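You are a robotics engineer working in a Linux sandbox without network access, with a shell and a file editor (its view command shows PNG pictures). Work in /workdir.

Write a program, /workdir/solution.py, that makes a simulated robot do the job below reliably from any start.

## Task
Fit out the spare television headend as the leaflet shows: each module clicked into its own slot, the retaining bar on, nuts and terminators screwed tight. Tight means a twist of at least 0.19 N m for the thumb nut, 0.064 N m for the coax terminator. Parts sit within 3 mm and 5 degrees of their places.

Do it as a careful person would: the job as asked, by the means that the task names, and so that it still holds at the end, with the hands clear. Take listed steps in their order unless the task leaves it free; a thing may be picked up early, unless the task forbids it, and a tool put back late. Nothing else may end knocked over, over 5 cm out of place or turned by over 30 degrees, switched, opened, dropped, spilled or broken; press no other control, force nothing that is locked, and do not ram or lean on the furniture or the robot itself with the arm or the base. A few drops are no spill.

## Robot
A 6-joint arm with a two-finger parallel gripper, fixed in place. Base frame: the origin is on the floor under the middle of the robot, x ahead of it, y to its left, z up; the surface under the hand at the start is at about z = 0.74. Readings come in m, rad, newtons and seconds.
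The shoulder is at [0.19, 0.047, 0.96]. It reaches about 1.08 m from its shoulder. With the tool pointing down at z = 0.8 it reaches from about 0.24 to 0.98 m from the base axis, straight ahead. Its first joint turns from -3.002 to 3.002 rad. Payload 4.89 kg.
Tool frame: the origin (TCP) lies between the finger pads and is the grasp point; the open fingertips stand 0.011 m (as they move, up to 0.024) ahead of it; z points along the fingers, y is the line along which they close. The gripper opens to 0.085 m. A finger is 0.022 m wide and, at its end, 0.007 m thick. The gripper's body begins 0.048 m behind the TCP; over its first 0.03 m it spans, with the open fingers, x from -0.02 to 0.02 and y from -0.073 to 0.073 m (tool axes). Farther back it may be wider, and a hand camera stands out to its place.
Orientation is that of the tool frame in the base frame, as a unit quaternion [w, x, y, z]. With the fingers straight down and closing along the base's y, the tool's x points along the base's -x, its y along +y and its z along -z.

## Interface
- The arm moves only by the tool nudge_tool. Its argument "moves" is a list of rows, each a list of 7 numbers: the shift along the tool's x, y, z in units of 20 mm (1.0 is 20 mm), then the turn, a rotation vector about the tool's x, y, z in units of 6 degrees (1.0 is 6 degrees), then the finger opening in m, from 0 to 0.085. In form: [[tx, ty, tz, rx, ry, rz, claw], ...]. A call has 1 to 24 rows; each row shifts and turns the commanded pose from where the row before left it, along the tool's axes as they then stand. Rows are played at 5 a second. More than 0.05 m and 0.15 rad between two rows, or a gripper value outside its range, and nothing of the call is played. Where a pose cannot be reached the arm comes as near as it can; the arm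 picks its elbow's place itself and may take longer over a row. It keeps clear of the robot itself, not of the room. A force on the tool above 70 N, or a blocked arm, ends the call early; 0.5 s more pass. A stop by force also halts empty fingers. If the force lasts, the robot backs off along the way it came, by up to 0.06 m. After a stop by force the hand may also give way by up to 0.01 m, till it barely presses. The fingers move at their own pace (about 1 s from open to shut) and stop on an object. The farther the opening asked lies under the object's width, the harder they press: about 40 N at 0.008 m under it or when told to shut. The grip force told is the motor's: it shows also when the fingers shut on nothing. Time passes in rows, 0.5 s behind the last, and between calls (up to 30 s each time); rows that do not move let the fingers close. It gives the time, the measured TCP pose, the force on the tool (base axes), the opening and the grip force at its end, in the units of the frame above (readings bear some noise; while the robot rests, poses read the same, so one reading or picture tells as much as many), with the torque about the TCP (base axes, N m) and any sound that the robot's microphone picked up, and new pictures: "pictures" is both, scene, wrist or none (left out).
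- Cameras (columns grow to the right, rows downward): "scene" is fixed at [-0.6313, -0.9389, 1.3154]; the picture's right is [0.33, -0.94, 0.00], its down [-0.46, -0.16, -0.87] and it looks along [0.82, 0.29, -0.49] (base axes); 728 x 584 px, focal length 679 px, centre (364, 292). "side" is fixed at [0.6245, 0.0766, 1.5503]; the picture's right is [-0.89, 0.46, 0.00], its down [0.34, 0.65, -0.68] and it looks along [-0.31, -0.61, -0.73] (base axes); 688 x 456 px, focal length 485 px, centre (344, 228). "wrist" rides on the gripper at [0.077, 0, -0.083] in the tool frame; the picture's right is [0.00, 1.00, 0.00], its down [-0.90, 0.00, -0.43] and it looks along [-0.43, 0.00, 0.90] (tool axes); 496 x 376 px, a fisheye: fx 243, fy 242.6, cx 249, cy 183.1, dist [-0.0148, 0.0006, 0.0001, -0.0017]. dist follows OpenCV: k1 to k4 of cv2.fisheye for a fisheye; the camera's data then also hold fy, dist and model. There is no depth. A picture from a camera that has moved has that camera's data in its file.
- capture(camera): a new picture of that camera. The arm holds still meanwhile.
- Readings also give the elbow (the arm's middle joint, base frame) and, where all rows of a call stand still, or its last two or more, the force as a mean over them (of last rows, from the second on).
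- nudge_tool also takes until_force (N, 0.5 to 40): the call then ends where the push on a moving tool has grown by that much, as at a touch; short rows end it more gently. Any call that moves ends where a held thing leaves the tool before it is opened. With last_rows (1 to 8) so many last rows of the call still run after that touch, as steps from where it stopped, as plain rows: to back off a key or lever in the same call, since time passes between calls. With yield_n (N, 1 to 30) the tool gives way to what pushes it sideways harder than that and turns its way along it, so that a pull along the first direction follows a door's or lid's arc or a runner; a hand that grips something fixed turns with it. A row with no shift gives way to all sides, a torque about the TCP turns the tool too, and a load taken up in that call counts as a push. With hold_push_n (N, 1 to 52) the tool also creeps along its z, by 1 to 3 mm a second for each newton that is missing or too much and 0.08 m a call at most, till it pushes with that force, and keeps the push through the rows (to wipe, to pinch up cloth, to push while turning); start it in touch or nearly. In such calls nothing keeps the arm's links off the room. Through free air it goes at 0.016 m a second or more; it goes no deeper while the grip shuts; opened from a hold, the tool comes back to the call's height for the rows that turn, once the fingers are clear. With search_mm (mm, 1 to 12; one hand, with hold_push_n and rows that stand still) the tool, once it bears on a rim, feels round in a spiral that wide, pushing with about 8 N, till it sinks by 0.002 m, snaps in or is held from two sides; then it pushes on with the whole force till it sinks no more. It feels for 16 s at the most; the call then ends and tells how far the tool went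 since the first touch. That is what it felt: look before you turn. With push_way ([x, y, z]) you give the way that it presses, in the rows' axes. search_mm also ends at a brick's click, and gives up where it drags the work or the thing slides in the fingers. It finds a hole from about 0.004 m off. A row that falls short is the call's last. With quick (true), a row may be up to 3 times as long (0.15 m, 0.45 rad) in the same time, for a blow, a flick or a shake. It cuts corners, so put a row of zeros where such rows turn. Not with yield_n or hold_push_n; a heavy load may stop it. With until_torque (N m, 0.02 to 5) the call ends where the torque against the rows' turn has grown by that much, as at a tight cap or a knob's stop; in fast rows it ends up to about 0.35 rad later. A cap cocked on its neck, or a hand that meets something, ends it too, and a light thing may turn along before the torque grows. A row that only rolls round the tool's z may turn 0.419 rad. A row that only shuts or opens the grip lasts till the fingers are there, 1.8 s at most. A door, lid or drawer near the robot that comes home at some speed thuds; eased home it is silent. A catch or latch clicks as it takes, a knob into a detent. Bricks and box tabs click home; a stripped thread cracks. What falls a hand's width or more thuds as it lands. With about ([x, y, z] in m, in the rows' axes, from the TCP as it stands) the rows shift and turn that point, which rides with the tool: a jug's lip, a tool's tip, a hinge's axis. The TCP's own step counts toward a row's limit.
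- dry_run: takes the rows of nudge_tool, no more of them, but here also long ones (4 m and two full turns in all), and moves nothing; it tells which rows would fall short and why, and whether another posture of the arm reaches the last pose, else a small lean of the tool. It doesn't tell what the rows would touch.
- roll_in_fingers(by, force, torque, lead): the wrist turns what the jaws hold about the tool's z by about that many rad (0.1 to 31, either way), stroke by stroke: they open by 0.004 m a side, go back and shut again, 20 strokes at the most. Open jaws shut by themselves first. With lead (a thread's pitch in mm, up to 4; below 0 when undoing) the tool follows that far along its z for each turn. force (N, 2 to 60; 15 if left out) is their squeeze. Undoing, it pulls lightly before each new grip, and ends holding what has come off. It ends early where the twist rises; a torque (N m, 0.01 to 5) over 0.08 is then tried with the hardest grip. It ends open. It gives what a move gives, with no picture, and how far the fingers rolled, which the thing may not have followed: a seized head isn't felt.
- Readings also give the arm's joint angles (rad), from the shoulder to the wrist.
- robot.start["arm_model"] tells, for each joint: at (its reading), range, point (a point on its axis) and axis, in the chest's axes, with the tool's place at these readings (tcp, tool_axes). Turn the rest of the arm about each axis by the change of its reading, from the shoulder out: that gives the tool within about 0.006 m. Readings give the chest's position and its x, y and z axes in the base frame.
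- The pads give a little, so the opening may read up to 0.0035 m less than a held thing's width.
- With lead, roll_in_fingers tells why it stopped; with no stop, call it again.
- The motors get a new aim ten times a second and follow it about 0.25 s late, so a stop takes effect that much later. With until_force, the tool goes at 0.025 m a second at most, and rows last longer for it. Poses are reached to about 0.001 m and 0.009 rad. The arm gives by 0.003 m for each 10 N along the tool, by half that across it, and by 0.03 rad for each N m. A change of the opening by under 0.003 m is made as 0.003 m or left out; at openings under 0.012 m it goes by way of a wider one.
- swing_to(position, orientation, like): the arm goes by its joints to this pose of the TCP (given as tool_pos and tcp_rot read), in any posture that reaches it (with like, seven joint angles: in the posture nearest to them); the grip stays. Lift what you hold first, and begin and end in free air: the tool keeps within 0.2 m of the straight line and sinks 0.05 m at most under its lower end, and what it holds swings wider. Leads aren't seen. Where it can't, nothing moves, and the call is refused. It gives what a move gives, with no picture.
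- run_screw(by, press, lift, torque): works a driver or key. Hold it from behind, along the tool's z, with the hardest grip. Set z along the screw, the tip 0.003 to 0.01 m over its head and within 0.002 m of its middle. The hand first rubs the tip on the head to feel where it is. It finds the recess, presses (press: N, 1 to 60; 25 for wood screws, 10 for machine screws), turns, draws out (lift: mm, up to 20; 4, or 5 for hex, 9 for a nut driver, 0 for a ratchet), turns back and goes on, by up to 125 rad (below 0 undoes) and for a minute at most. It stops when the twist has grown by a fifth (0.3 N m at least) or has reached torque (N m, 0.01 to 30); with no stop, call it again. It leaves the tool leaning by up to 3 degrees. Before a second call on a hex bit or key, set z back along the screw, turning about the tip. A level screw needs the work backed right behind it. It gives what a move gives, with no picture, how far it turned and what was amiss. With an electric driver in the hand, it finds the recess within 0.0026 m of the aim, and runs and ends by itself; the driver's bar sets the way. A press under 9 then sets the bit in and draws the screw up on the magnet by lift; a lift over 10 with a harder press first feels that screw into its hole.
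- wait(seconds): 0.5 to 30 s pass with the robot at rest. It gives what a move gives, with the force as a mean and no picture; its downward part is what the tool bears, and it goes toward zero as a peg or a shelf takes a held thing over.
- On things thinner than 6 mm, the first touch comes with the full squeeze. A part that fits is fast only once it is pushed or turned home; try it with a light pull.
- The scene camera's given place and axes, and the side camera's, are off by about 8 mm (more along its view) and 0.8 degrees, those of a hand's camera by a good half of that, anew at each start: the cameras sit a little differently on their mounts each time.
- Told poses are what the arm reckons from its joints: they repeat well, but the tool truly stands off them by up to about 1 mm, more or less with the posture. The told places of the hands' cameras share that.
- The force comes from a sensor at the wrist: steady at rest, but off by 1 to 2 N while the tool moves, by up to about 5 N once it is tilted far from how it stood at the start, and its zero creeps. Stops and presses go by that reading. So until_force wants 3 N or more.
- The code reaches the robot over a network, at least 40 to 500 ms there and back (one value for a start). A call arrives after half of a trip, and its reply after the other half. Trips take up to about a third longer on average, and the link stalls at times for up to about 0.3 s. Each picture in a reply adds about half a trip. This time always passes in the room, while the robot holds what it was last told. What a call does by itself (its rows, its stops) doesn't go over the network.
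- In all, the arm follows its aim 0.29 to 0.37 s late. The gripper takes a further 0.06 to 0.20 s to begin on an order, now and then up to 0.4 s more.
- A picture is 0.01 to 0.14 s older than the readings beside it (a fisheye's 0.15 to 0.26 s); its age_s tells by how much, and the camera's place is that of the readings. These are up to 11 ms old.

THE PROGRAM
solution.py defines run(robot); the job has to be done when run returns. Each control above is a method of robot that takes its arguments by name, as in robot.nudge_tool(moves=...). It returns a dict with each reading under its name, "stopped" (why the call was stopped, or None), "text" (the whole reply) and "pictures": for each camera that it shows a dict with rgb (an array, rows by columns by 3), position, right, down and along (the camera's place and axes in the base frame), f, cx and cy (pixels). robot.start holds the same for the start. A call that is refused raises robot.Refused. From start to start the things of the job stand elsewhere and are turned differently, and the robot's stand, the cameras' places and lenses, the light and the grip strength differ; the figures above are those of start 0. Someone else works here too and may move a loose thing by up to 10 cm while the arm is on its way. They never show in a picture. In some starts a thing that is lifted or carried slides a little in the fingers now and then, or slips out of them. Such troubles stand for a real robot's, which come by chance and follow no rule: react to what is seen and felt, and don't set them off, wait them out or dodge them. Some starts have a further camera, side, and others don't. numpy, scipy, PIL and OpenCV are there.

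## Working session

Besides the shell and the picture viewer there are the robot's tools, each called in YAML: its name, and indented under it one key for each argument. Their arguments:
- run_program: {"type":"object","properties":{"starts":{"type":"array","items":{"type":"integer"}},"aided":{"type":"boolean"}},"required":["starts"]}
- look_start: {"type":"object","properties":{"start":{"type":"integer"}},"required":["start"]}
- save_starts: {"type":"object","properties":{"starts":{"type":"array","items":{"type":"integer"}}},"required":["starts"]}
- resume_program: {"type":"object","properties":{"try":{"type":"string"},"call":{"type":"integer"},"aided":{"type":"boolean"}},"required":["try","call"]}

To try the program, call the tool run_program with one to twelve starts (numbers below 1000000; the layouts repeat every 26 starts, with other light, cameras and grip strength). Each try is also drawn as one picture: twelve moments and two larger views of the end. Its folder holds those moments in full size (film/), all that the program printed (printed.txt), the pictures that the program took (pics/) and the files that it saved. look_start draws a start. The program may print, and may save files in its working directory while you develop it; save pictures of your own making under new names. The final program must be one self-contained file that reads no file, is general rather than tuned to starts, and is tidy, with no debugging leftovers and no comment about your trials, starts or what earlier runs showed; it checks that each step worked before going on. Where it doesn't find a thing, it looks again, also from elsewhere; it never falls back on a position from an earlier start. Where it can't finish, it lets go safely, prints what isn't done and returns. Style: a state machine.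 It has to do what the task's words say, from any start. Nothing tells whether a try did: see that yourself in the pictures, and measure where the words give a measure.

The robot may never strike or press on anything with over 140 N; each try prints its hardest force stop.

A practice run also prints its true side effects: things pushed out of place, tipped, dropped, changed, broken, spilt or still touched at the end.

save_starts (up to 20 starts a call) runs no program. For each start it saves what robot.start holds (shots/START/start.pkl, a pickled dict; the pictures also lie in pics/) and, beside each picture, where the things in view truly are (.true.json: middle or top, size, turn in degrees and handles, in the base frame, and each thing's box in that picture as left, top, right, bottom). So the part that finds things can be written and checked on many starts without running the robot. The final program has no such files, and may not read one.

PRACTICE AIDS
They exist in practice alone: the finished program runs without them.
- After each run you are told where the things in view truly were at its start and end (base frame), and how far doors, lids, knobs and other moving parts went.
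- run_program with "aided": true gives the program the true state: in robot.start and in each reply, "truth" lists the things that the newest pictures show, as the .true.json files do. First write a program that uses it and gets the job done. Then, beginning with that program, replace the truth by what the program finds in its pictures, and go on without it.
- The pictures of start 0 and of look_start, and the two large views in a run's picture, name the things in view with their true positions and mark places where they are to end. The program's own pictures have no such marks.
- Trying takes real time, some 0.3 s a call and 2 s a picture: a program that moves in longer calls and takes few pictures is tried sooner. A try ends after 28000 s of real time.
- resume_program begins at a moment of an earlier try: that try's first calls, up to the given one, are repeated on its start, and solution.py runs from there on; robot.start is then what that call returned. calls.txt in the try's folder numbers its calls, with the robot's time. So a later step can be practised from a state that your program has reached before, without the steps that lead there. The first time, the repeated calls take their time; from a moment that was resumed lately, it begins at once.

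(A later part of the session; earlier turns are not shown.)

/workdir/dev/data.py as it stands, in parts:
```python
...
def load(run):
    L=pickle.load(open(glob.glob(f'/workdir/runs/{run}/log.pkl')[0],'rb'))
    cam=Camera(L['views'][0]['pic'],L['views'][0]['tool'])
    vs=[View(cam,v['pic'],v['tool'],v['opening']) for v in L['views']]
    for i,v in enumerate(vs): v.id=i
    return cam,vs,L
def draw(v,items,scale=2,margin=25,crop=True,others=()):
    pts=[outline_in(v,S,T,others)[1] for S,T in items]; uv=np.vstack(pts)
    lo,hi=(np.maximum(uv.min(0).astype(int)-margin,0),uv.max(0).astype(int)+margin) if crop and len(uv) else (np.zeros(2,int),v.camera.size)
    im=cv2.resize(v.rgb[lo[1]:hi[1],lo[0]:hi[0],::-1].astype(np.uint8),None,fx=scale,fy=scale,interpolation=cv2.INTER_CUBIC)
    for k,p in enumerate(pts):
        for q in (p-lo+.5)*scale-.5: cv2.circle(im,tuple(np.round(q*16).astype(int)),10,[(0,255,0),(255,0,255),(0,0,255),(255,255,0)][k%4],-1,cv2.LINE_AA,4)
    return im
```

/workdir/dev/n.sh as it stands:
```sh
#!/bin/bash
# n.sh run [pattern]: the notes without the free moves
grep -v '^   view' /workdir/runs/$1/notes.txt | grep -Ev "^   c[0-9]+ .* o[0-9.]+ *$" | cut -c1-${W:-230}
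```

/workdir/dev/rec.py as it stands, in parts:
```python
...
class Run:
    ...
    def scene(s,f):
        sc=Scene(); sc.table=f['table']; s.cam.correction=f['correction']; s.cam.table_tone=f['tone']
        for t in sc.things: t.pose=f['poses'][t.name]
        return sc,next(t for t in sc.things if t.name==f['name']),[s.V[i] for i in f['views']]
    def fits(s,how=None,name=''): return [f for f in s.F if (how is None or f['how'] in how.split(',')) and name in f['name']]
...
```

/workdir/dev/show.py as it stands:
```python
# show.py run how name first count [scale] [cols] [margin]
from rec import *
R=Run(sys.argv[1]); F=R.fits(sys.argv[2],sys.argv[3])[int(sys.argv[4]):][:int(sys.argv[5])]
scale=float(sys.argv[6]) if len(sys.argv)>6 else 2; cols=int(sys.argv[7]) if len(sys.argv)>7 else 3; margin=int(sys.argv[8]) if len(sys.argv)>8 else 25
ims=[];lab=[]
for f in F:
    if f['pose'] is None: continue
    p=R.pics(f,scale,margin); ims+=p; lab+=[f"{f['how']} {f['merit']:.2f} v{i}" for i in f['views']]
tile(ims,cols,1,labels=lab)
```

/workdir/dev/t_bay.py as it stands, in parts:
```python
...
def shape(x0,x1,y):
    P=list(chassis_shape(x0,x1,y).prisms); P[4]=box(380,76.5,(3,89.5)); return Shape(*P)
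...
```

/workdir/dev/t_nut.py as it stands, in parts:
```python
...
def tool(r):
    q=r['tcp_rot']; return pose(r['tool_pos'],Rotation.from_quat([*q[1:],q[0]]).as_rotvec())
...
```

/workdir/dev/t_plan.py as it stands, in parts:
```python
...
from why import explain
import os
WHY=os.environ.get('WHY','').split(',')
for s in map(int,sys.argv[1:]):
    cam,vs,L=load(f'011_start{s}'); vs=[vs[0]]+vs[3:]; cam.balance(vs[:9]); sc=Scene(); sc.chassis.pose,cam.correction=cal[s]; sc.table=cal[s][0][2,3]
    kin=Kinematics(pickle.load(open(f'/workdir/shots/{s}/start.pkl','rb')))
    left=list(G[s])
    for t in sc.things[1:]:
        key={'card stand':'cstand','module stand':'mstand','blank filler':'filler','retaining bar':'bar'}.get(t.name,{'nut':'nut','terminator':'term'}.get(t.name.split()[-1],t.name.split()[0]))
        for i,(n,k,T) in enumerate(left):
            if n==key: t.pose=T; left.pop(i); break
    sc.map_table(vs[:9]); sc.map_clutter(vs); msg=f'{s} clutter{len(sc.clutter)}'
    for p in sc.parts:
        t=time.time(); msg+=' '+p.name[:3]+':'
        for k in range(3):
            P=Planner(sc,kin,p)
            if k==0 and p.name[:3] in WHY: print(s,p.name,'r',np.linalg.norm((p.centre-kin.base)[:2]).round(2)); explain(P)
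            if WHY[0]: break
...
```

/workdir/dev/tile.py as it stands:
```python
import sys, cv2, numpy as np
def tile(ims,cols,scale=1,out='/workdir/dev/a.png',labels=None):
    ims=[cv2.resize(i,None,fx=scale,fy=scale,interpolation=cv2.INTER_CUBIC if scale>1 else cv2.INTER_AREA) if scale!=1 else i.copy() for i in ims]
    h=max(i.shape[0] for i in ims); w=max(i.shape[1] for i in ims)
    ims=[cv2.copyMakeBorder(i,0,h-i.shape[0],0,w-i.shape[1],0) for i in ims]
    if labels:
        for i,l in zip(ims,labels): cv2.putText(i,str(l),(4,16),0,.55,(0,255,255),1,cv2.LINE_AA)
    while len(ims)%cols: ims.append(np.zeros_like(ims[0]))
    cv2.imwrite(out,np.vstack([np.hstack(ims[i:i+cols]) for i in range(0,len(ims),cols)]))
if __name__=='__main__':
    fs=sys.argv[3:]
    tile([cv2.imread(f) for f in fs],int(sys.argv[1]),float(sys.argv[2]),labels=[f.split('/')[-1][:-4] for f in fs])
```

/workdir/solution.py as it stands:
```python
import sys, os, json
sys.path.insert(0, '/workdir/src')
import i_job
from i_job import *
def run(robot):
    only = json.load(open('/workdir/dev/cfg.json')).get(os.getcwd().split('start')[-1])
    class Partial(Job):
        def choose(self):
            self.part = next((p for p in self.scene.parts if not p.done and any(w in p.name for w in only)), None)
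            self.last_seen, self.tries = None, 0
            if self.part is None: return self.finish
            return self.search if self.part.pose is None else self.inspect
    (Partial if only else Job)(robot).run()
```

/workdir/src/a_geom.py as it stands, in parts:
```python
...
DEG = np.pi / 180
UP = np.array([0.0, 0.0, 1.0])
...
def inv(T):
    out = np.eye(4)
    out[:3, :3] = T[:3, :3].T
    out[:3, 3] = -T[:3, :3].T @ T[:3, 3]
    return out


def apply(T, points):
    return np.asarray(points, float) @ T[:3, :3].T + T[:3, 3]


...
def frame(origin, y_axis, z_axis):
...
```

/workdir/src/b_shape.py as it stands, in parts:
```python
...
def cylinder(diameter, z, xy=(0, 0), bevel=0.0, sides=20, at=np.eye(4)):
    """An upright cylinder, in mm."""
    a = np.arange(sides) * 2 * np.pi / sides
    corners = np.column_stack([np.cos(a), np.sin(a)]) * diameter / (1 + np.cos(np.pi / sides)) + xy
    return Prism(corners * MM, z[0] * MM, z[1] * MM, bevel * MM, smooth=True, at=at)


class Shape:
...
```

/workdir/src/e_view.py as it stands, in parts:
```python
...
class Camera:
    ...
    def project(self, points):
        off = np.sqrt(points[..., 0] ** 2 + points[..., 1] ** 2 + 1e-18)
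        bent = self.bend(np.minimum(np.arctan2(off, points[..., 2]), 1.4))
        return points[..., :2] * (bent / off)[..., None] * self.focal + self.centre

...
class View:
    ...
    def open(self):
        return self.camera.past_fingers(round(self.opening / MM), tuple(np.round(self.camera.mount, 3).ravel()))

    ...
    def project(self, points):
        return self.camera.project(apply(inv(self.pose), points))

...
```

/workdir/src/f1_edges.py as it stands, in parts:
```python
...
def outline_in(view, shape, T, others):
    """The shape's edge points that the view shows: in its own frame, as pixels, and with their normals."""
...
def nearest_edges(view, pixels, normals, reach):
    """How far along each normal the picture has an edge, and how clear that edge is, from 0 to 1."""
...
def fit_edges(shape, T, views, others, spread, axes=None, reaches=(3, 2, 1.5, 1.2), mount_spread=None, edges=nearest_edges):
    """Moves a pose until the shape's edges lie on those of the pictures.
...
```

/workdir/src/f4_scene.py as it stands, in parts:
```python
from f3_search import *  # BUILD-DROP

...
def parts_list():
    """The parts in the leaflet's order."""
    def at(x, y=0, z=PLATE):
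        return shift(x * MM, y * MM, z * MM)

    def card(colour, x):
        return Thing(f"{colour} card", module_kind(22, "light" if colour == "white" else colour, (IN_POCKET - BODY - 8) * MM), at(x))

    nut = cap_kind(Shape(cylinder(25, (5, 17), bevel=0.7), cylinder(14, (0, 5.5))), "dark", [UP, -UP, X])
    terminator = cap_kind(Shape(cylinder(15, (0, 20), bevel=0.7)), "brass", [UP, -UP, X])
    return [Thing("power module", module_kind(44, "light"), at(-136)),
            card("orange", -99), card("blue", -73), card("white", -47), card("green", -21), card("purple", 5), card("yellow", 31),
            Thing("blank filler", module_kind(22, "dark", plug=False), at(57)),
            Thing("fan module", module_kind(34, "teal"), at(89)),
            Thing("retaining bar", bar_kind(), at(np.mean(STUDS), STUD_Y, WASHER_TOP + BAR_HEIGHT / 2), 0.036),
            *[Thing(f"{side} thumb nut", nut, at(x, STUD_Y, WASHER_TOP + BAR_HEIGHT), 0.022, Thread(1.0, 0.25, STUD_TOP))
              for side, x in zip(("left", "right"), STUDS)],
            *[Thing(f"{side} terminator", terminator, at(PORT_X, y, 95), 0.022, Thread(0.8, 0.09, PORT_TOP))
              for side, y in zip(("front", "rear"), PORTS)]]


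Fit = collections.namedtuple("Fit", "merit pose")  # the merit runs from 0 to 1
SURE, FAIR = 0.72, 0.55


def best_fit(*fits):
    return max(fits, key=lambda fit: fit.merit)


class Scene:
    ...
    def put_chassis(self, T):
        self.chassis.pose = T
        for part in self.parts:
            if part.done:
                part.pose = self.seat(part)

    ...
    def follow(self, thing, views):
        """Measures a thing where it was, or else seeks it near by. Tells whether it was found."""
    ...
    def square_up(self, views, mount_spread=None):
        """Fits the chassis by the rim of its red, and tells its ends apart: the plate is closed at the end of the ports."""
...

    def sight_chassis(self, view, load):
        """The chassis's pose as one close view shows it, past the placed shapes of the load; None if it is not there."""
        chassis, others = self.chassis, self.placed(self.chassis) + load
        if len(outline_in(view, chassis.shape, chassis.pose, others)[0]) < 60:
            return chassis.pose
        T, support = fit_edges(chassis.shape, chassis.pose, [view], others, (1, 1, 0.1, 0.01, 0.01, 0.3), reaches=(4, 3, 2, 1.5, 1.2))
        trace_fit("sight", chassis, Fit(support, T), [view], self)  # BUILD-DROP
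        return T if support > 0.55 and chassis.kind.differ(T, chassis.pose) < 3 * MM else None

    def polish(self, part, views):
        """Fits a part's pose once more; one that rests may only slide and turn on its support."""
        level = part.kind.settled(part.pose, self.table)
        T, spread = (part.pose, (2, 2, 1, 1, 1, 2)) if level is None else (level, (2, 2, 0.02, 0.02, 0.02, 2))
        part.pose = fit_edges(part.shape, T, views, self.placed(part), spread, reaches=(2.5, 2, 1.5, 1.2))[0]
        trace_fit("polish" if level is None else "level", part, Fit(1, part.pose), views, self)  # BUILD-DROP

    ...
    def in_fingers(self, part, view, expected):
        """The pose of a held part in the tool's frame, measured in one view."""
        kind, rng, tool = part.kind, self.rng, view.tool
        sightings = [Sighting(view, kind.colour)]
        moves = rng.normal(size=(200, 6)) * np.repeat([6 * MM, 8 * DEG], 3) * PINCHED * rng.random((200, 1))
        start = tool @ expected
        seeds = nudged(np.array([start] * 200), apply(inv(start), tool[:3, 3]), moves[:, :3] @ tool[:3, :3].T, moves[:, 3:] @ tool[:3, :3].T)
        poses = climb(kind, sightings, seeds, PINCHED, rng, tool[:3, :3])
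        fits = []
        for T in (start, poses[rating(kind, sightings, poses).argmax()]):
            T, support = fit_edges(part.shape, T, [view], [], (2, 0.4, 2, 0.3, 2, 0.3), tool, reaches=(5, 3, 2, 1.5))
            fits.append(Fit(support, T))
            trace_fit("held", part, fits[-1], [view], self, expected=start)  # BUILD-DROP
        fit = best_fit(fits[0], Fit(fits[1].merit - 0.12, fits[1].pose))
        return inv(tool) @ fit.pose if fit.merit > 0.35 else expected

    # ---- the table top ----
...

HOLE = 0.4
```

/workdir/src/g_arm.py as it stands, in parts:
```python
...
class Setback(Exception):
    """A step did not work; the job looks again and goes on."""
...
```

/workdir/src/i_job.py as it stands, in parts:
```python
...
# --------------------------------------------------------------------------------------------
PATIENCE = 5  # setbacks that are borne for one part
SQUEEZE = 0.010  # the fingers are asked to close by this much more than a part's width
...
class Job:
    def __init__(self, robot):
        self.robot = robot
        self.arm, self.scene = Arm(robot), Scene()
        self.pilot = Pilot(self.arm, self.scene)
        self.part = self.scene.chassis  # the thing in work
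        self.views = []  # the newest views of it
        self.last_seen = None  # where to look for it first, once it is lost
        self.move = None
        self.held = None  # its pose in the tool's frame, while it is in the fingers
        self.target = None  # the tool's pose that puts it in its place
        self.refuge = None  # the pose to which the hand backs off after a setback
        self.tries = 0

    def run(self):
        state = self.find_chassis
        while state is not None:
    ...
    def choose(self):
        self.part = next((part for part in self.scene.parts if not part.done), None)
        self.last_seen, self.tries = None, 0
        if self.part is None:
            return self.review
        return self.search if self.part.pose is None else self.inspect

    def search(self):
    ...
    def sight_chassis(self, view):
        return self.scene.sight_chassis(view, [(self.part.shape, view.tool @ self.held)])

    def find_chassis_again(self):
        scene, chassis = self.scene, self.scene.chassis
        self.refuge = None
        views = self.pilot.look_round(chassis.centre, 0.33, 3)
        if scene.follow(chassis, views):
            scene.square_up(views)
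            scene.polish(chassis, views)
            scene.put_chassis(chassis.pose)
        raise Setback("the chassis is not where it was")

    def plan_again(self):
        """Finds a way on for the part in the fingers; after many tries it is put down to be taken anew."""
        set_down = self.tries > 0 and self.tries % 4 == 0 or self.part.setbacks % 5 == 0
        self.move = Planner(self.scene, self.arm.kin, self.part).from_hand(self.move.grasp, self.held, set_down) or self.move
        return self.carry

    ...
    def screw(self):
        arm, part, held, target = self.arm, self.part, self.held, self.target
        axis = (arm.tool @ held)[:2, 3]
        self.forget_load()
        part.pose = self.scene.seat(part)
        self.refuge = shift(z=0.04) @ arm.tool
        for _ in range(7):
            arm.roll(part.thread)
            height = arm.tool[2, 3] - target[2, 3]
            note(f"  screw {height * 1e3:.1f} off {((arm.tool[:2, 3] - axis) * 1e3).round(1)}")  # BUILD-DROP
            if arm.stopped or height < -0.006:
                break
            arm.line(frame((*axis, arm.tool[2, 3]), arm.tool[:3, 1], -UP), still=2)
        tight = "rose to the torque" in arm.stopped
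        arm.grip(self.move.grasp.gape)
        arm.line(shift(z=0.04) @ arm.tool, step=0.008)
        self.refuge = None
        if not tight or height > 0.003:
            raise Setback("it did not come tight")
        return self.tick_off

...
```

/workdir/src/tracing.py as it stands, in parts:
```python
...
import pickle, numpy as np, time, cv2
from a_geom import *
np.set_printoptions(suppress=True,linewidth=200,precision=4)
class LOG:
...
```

```bash
cd /workdir/dev; OMP_NUM_THREADS=1 python show.py 014_start10 sight chassis 1 2 2 2 25; cd ..; for r in 014_start5 014_start4 014_start2; do echo == $r; W=190 dev/n.sh $r | sed -n '/^> choose/,$p' | grep -E "press|held|sight|confirm|hole|screw|thread|!!|finish|plan cost" | grep -v '^>' | sed 's/ cpu.*//' ; done
```

```text
== 014_start5
  plan cost 0.45 stops 0 grasp 51 w36 lift 0.025
  confirm power module 0.62 at[324,-58,22] tilt89 moved 2.7 TRUE[0.9,-0.1,0.6]
  sight chassis 0.95 at[0,0,59] tilt0 moved 0.7 TRUE[0.7,0.9,-0.6]
  held power module 0.99 at[-135,-1,181] tilt1 slid[-0.8,0.3,-0.5][-0.1,0.5,-0.0] TRUE[0.7,1.6,1.2]
  held power module 0.99 at[-136,-2,181] tilt1 slid[-0.9,0.2,-0.4][-0.1,0.6,-0.0] TRUE[0.7,1.5,1.3]
  press 0.3 snap
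  plan cost 0.09 stops 0 grasp 34 w36 lift 0.045
  confirm orange card 0.82 at[-372,59,59] tilt0 moved 0.5 TRUE[-0.1,1.3,-0.2]
  held orange card 0.70 at[-98,-2,181] tilt0 slid[-0.6,0.3,-0.2][-0.1,-0.0,0.1] TRUE[0.5,1.7,0.4]
  held orange card 0.69 at[-98,-2,181] tilt0 slid[-0.6,0.3,-0.1][-0.1,0.0,0.1] TRUE[0.5,1.8,0.5]
  sight chassis 0.97 at[0,0,59] tilt0 moved 0.4 TRUE[0.4,1.5,-0.6]
  press 0.1 snap
  plan cost 0.08 stops 0 grasp 34 w36 lift 0.045
  confirm blue card 0.73 at[-285,-23,59] tilt0 moved 0.7 TRUE[0.2,1.7,-0.1]
  held blue card 0.67 at[-73,-1,179] tilt1 slid[0.4,0.3,3.0][-0.2,-0.5,0.0] TRUE[-0.3,1.4,-1.4]
  held blue card 0.47 at[-65,-2,180] tilt14 slid[5.6,0.2,3.3][-0.1,-13.5,0.1] TRUE[-0.1,8.7,-2.7]
  sight chassis 0.95 at[0,0,59] tilt0 moved 0.4 TRUE[0.3,1.5,-0.7]
  press 0.2 snap
== 014_start4
  plan cost 1.19 stops 0 grasp 18 w36 lift 0.050
  confirm power module 0.67 at[225,163,23] tilt89 moved 1.0 TRUE[0.5,-1.4,-0.4]
  held power module 0.61 at[-139,-2,181] tilt0 slid[-1.5,0.1,2.1][-0.2,-0.3,0.2] TRUE[0.5,-0.6,-0.9]
  held power module 0.67 at[-138,-2,180] tilt3 slid[1.8,0.4,0.2][-0.1,-2.9,0.1] TRUE[1.3,0.1,-0.0]
  sight chassis 0.87 at[0,0,59] tilt0 moved 0.4 TRUE[1.3,-0.6,-0.9]
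  press 0.3 snap
  plan cost 1.31 stops 1 grasp 23 w72 lift 0.025
  confirm blank filler 0.80 at[-195,-222,12] tilt89 moved 1.3 TRUE[1.1,-1.4,-0.3]
  held blank filler 0.68 at[251,-220,36] tilt88 slid[-0.7,-0.6,1.2][0.0,-1.0,-0.0] TRUE[0.6,-0.9,0.4]
  held blank filler 0.68 at[251,-220,36] tilt88 slid[-0.7,-0.6,1.2][0.1,-1.0,-0.0] TRUE[0.6,-0.8,0.4]
  plan cost 0.84 stops 0 grasp 17 w36 lift 0.025
  confirm blank filler 0.81 at[252,-220,11] tilt89 moved 1.1 TRUE[1.5,0.7,-0.0]
  sight chassis 0.94 at[0,0,59] tilt0 moved 0.3 TRUE[1.0,-0.6,-0.8]
  held blank filler 0.64 at[56,-2,185] tilt2 slid[1.5,0.5,-0.0][-0.3,-1.5,0.1] TRUE[0.5,-0.2,-0.5]
  held blank filler 0.66 at[57,-2,185] tilt2 slid[1.8,0.5,-0.4][-0.2,-1.7,0.1] TRUE[0.6,-0.1,-0.6]
  sight chassis 0.89 at[0,0,59] tilt0 moved 0.8 TRUE[0.6,-0.6,-0.8]
  press 0.1 snap
  plan cost 0.99 stops 1 grasp 52 w36 lift 0.025
  confirm fan module 0.67 at[473,67,18] tilt90 moved 1.6 TRUE[0.3,-1.4,-0.1]
  held fan module 0.60 at[250,-219,42] tilt92 slid[1.8,-0.2,2.3][0.2,-2.7,-0.1] TRUE[0.4,0.2,-0.8]
  held fan module 0.71 at[255,-215,35] tilt81 slid[-8.2,0.0,5.6][0.1,8.6,-0.1] TRUE[0.1,6.6,6.5]
  plan cost 0.44 stops 0 grasp 51 w36 lift 0.025
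  confirm fan module 0.67 at[252,-220,17] tilt90 moved 1.8 TRUE[0.6,-0.2,0.3]
  held fan module 0.96 at[89,-3,181] tilt1 slid[-1.4,-0.1,0.4][0.2,1.0,-0.1] TRUE[1.4,0.2,-0.6]
  held fan module 0.95 at[89,-3,181] tilt1 slid[-1.7,-0.2,0.5][0.2,1.3,-0.1] TRUE[1.3,-0.0,-0.4]
  sight chassis 0.91 at[0,0,59] tilt0 moved 0.5 TRUE[0.8,-0.8,-0.8]
  press 0.1 snap
== 014_start2
  hole 1.3416047096252441 None
  plan cost 3.09 stops 2 grasp 7 w15 lift 0.025
  confirm front terminator 0.76 at[244,171,7] tilt90 moved 1.1 TRUE[-1.4,-1.8,-1.4]
  held front terminator 0.40 at[-30,-220,32] tilt90 slid[-0.0,0.0,0.3][-0.0,0.3,0.0] TRUE[-0.1,-1.2,-1.5]
  held front terminator 0.86 at[-26,-216,28] tilt92 slid[-4.9,0.1,6.0][-0.0,2.0,-0.0] TRUE[-0.2,4.4,3.0]
  hole 0.08151865005493164 1.3626961708068848
  plan cost 1.85 stops 1 grasp 3 w15 lift 0.025
  confirm front terminator 0.85 at[-31,-223,7] tilt90 moved 1.7 TRUE[-0.7,1.1,-1.4]
  held front terminator 0.82 at[-350,-220,35] tilt1 slid[-0.4,0.0,0.4][-0.0,-0.7,-0.0] TRUE[0.5,-1.3,-0.2]
  held front terminator 0.82 at[-349,-216,35] tilt4 slid[-1.0,0.0,3.3][-0.0,-4.5,-0.0] TRUE[-1.3,1.8,0.1]
  hole None -0.26410627365112305
  plan cost 0.67 stops 0 grasp 0 w15 lift 0.025
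  confirm front terminator 0.76 at[-350,-218,10] tilt0 moved 0.3 TRUE[-1.3,0.7,-1.0]
  held front terminator 0.45 at[166,-17,124] tilt1 slid[0.8,0.0,0.5][-0.0,0.6,0.0] TRUE[-0.2,0.1,-0.4]
  held front terminator 0.54 at[169,-15,120] tilt2 slid[-3.1,0.1,4.9][-0.0,1.6,-0.0] TRUE[0.6,3.5,4.0]
  sight chassis 0.90 at[0,1,59] tilt0 moved 1.3 TRUE[-1.0,0.6,-1.3]
   c79 t328.4 n6 p[274.2,-721.6,867.6] d[-0.4,1.0,-5.8] r[-12,-4,0] F[-0.2,1.7,6.8] o0.0136 {'hold_push_n': 8, 'search_mm': 4} stopped in row 6: it sank and bears again, or is held from two 
  on thread 2.7 of 9.0
  screw 0.6 off [-0.  0.]
  screw 0.3 off [-0.1 -0.2]
  screw 0.3 off [-0.  -0.4]
  hole 1.4584205150604248 0.045667171478271484
  plan cost 2.86 stops 2 grasp 15 w20 lift 0.025
  confirm rear terminator 0.90 at[434,-4,7] tilt90 moved 1.0 TRUE[-0.9,-1.5,-1.4]
  held rear terminator 0.90 at[-189,-221,33] tilt90 slid[-0.2,0.0,0.6][-0.0,-0.2,0.0] TRUE[0.0,-0.4,-1.9]
  held rear terminator 0.90 at[-190,-220,32] tilt90 slid[-2.4,-0.0,1.6][-0.0,2.9,0.0] TRUE[-0.6,-0.0,-0.9]
  hole 1.6296124458312988 0.1064901351928711
  plan cost 1.86 stops 1 grasp 3 w15 lift 0.025
  confirm rear terminator 0.79 at[-189,-220,7] tilt90 moved 2.0 TRUE[-0.1,1.1,-1.4]
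  held rear terminator 0.88 at[-350,-219,35] tilt1 slid[-0.8,0.0,0.2][-0.0,-1.0,0.0] TRUE[0.7,-0.7,-0.2]
  held rear terminator 0.94 at[-350,-222,36] tilt2 slid[-0.5,0.0,-2.3][-0.0,1.9,-0.0] TRUE[2.1,-3.2,-0.7]
  hole -0.25406599044799805 None
  plan cost 0.67 stops 0 grasp 0 w15 lift 0.025
  confirm rear terminator 0.78 at[-351,-218,10] tilt0 moved 0.7 TRUE[-0.9,-0.0,-1.0]
  held rear terminator 0.50 at[165,27,125] tilt0 slid[0.6,0.1,0.9][-0.0,0.1,-0.0] TRUE[0.4,-0.1,-0.5]
  held rear terminator 0.68 at[169,29,120] tilt1 slid[-4.3,0.1,6.5][-0.0,1.3,-0.0] TRUE[1.5,4.3,5.1]
  sight chassis 0.87 at[0,1,59] tilt0 moved 1.5 TRUE[-1.2,0.7,-1.3]
  on thread 3.3 of 9.0
  screw 3.6 off [-2.1  1.9]
  screw 2.0 off [-2.1  1.6]
  screw 1.1 off [-2.2  1.9]
```

View /workdir/dev/a.png

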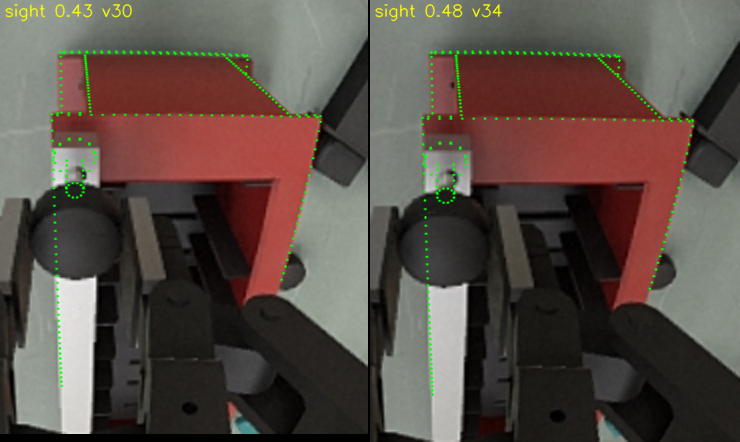

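```bash
cd /workdir/dev; OMP_NUM_THREADS=1 python - <<'E'
from rec import *
R=Run('014_start2'); F=R.fits('held')
ims=[];lab=[]
for f in F:
    sc,t,vs=R.scene(f)
    ims+=[draw(vs[0],[(t.shape,f['pose'])],6,12)]; lab.append(f"{f['merit']:.2f} v{f['views'][0]}")
tile(ims,4,1,labels=lab)
E
```

```text
(no output)
```

View /workdir/dev/a.png

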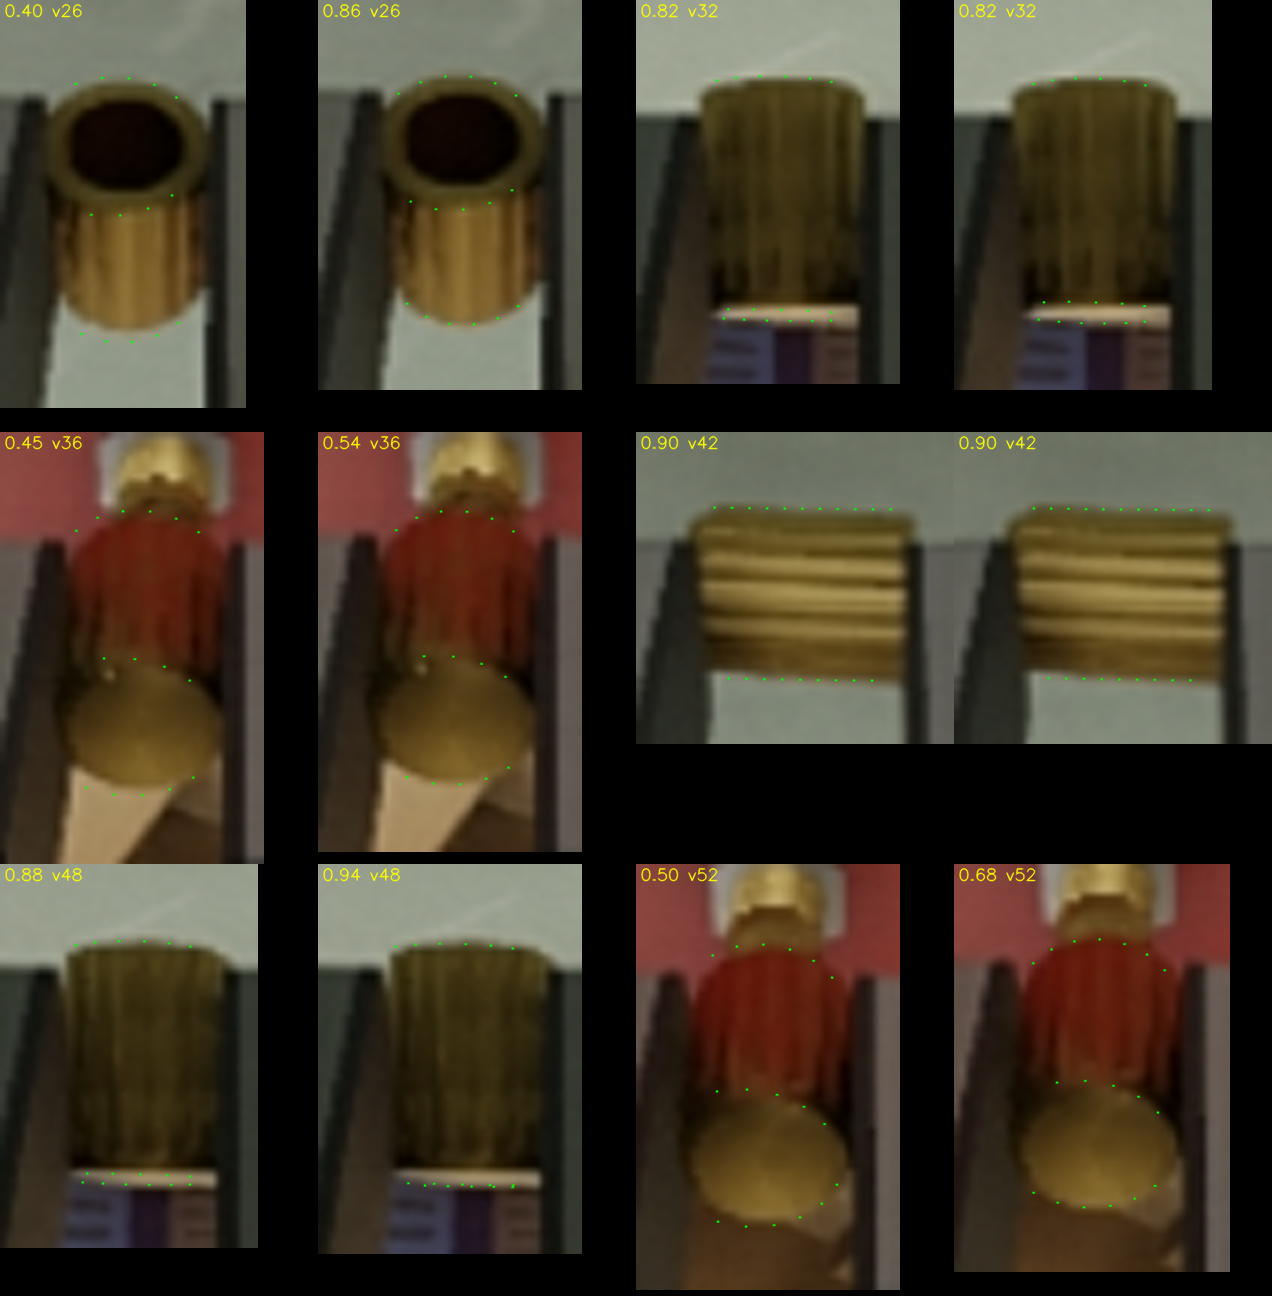

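```bash
cd /workdir/dev; OMP_NUM_THREADS=1 python - <<'E'
from rec import *
LOG.on=False
R=Run('014_start2'); F=R.fits('held')[::2]
print([t for t in R.V[26].truth if 'term' in t['name']][:2])
for D,L,b in [(15,20,.7),(14.5,20,.7),(14,20,.7),(14.5,19.5,.7),(14,19.5,.7),(14.5,20,1.1),(14,20,.3),(14,19,.7),(13.5,19,.7)]:
    sh=Shape(cylinder(D,(10-L/2,10+L/2),bevel=b)); out=[]
    for f in F:
        sc,t,vs=R.scene(f)
        T,s=fit_edges(sh,f['expected'],vs,[],(1,.4,1,.3,1,.3),vs[0].tool,reaches=(3,2,1.5))
        pts,px,n=outline_in(vs[0],sh,T,[]); o,c=nearest_edges(vs[0],px,n,2)
        out.append(np.sqrt(np.sum(c*o*o)/c.sum()))
    o2=[]
    for f in R.fits('level','term'):
        sc,t,vs=R.scene(f)
        T,s=fit_edges(sh,f['pose'],vs,[],(2,2,2,1,1,2),reaches=(2.5,2,1.5,1.2))
        e=[]
        for v in vs:
            pts,px,n=outline_in(v,sh,T,[]); o,c=nearest_edges(v,px,n,2); e+=list(o[c>.5])
        o2.append(np.sqrt(np.mean(np.square(e))))
    print(D,L,b,np.round(out,2),np.mean(out).round(2),np.mean(o2).round(3))
E
```

```text
[{'name': 'coax terminator', 'centre': [0.093, -0.92, 0.747], 'size': [0.015, 0.015, 0.02], 'yaw': -163.0, 'tilt': 90, 'foot_top_z': [0.74, 0.755]}, {'name': 'coax terminator', 'centre': [0.269, -0.439, 0.772], 'size': [0.015, 0.015, 0.02], 'yaw': 178.0, 'tilt': 90, 'foot_top_z': [0.764, 0.781]}]
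15 20 0.7 [0.86 0.59 1.06 0.57 1.06 1.17] 0.88 0.757
14.5 20 0.7 [0.95 0.61 1.07 0.46 0.92 1.11] 0.85 0.68
14 20 0.7 [1.06 0.64 1.27 0.68 1.04 1.18] 0.98 0.69
14.5 19.5 0.7 [0.91 0.7  1.11 0.47 0.81 1.08] 0.85 0.675
14 19.5 0.7 [0.97 0.72 0.98 0.69 0.71 1.09] 0.86 0.685
14.5 20 1.1 [1.02 0.5  1.16 0.49 0.48 1.14] 0.8 0.666
14 20 0.3 [1.12 0.69 1.06 0.7  0.75 1.12] 0.91 0.7
14 19 0.7 [0.96 0.62 0.8  0.75 0.6  1.13] 0.81 0.714
13.5 19 0.7 [0.98 0.63 1.03 1.25 0.58 1.12] 0.93 0.781
```

```bash
cd /workdir/dev; OMP_NUM_THREADS=1 python - <<'E'
from rec import *
ims=[];lab=[]
for run,idx in (('014_start4',[0,1,4,6,7,8]),('014_start5',[2,4,5])):
  R=Run(run); F=R.fits('held')
  for i in idx:
    f=F[i]; sc,t,vs=R.scene(f)
    ims+=[draw(vs[0],[(t.shape,f['pose'])],2,12)]; lab.append(f"{f['name'][:6]} {f['merit']:.2f} v{f['views'][0]}")
tile(ims,3,1,labels=lab)
E
```

```text
(no output)
```

View /workdir/dev/a.png

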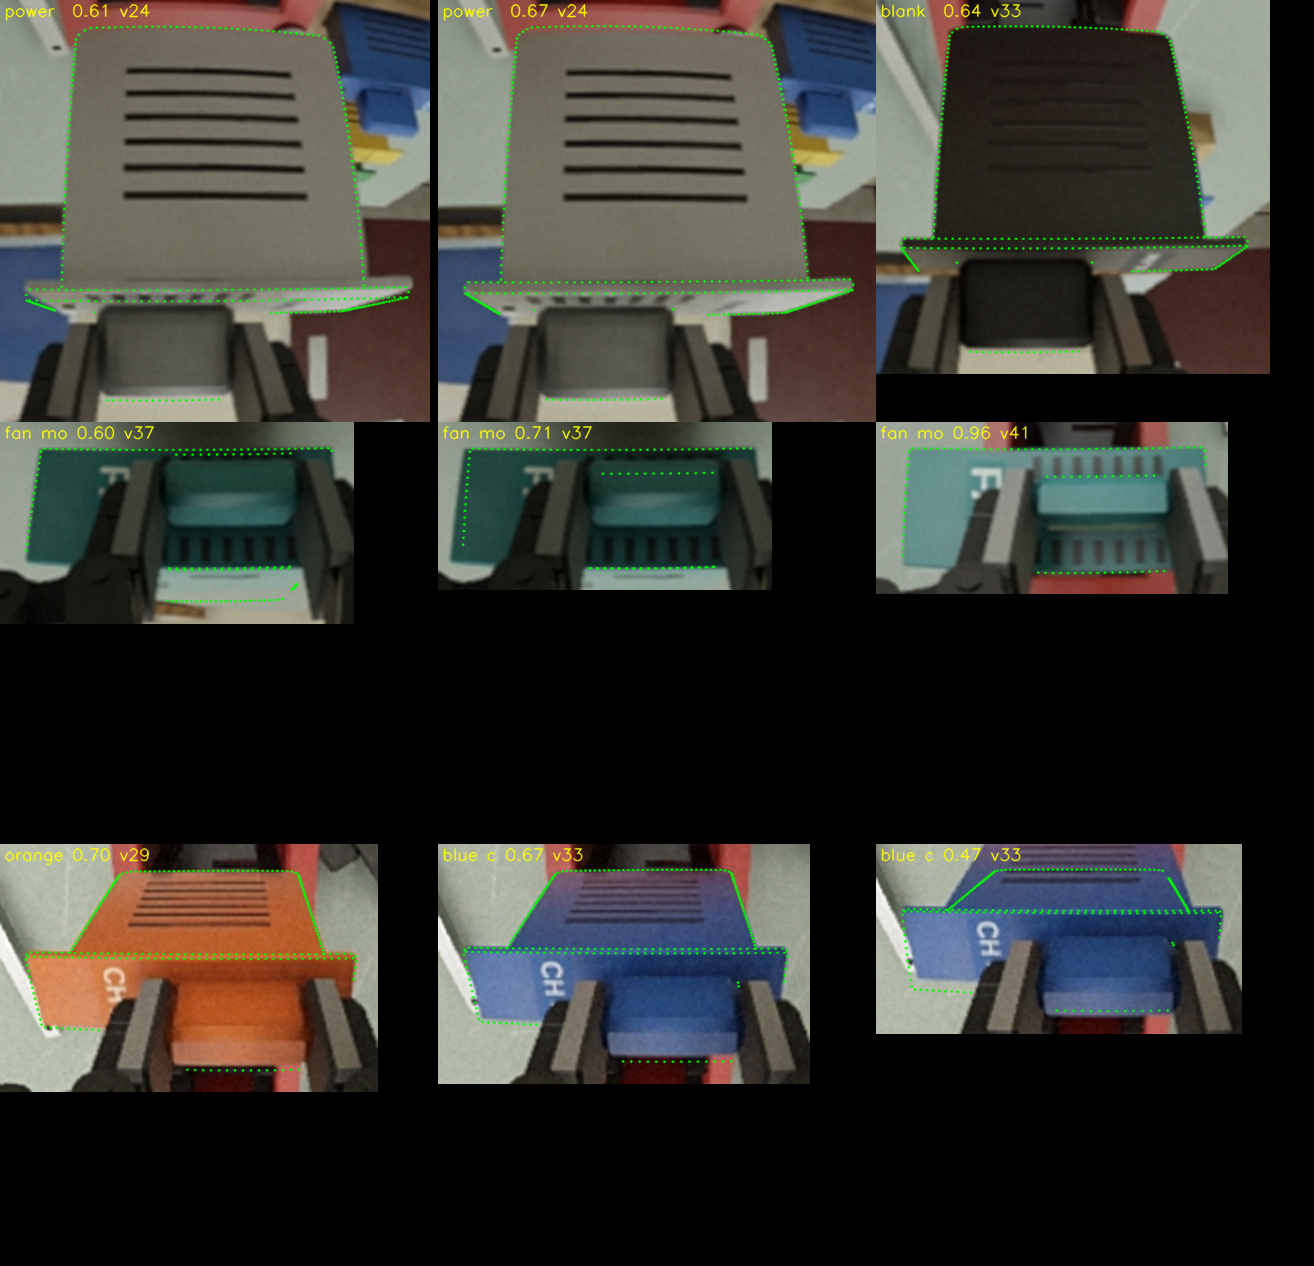

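```bash
cd /workdir; python - <<'E'
import re
def sub(f,a,b):
    s=open(f).read(); assert s.count(a)==1,(f,a,s.count(a)); open(f,'w').write(s.replace(a,b))
f='src/f4_scene.py'
sub(f,'Shape(cylinder(15, (0, 20), bevel=0.7))','Shape(cylinder(14.5, (0, 20), bevel=1.1))')
sub(f,'''        fit = best_fit(fits[0], Fit(fits[1].merit - 0.12, fits[1].pose))
        return inv(tool) @ fit.pose if fit.merit > 0.35 else expected
''','''        near, far = fits
        apart = np.linalg.norm(np.diff([view.project(apply(fit.pose, part.shape.bounds)) for fit in fits], axis=0), axis=-1).max()
        fit = far if apart > 6 and near.merit < min(0.55, far.merit - 0.15) else near
        return inv(tool) @ fit.pose if fit.merit > 0.35 else expected
''')
sub(f,'''

HOLE = 0.4
''','')
sub(f,'''SURE, FAIR = 0.72, 0.55
''','''SURE, FAIR = 0.72, 0.55
HOLE = 0.5  # the contrast, as a logarithm, that tells a cap's hole from its closed end
''')
sub(f,'''    def sight_chassis(self, view, load):''','''    def sight_chassis(self, view, load):''')
f='src/i_job.py'
sub(f,'PATIENCE = 5 ','PATIENCE = 8 ')
sub(f,'''        self.tries = 0

    def run''','''        self.tries = 0
        self.chassis_checked = False  # whether the chassis has been measured anew for this part

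    def run''')
sub(f,'''        self.last_seen, self.tries = None, 0
''','''        self.last_seen, self.tries, self.chassis_checked = None, 0, False
''')
sub(f,'''        return self.scene.sight_chassis(view, [(self.part.shape, view.tool @ self.held)])
''','''        T = self.scene.sight_chassis(view, [(self.part.shape, view.tool @ self.held)])
        return self.scene.chassis.pose if T is None and self.chassis_checked else T
''')
sub(f,'''        if scene.follow(chassis, views):
            scene.square_up(views)
            scene.polish(chassis, views)
            scene.put_chassis(chassis.pose)
        raise Setback("the chassis is not where it was")
''','''        if not scene.follow(chassis, views):
            raise Setback("the chassis is not in sight")
        scene.square_up(views)
        scene.polish(chassis, views)
        scene.put_chassis(chassis.pose)
        self.chassis_checked = True
        return self.plan_again
''')
sub(f,"self.part.setbacks % 5 == 0","self.part.setbacks % 5 == 4")
sub(f,'''        axis = (arm.tool @ held)[:2, 3]
''','')
sub(f,'''        arm, part, held, target = self.arm, self.part, self.held, self.target
''','''        arm, part, target = self.arm, self.part, self.target
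''')
sub(f,"off {((arm.tool[:2, 3] - axis) * 1e3).round(1)}","off {((arm.tool - target)[:2, 3] * 1e3).round(1)} tilt {np.arccos(-arm.tool[2, 2]) / DEG:.1f}")
sub(f,"frame((*axis, arm.tool[2, 3]), arm.tool[:3, 1], -UP)","frame(arm.tool[:3, 3], arm.tool[:3, 1], -UP)")
sub(f,'''        if self.part is None:
            return self.review
''','''        if self.part is None:
            self.part = self.scene.chassis
            return self.review
''')
E
cat > dev/build.py <<'E'
"""build.py dev|final: writes /workdir/solution.py"""
import sys,re,json
ORDER='a_geom b_shape c_models d_space e_view f1_edges f2_kinds f3_search f4_scene h_plan g_arm i_job'.split()
dev=sys.argv[1]=='dev'
out=[open('/workdir/src/head.txt').read().rstrip('\n')+'\n']
for name in ORDER:
    lines=open(f'/workdir/src/{name}.py').read().split('\n')
    lines=[l for l in lines if not (l.endswith('# BUILD-DROP') and (not dev or l.startswith('from ')))]
    text='\n'.join(lines).strip('\n')+'\n'
    out.append(text if name=='a_geom' else '\n\n'+text)
    if dev and name=='a_geom':
        out.append('\n\n'+open('/workdir/src/tracing.py').read().replace('from a_geom import *\n',''))
text=''.join(out)
if dev:
    text+='''

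import os
CFG=%r
def run(robot):
    only = CFG.get(os.getcwd().split('start')[-1])
    class Partial(Job):
        def choose(self):
            if not any(not p.done and any(w in p.name for w in only) for p in self.scene.parts): return self.finish
            parts = self.scene.parts
            self.scene.parts = [p for p in parts if any(w in p.name for w in only)]
            state = Job.choose(self)
            self.scene.parts = parts
            return state
    (Partial if only else Job)(robot).run()
'''%json.load(open('/workdir/dev/cfg.json'))
open('/workdir/solution.py','w').write(text)
compile(text,'solution.py','exec'); print(len(text.split('\n')),'lines')
E
cat > src/head.txt <<'E'
"""Fits out the spare television headend: modules, retaining bar, thumb nuts and terminators.

The things are found with the wrist camera, by fitting their known shapes to its pictures. A part
that cannot be taken in a hold that suits its place is put down on bare table and taken anew. Each
step is checked by sight, touch or sound; after a setback the hand backs off and looks again.
"""
E
echo '{}' > dev/cfg.json; python dev/build.py dev
```

```text
2131 lines
```

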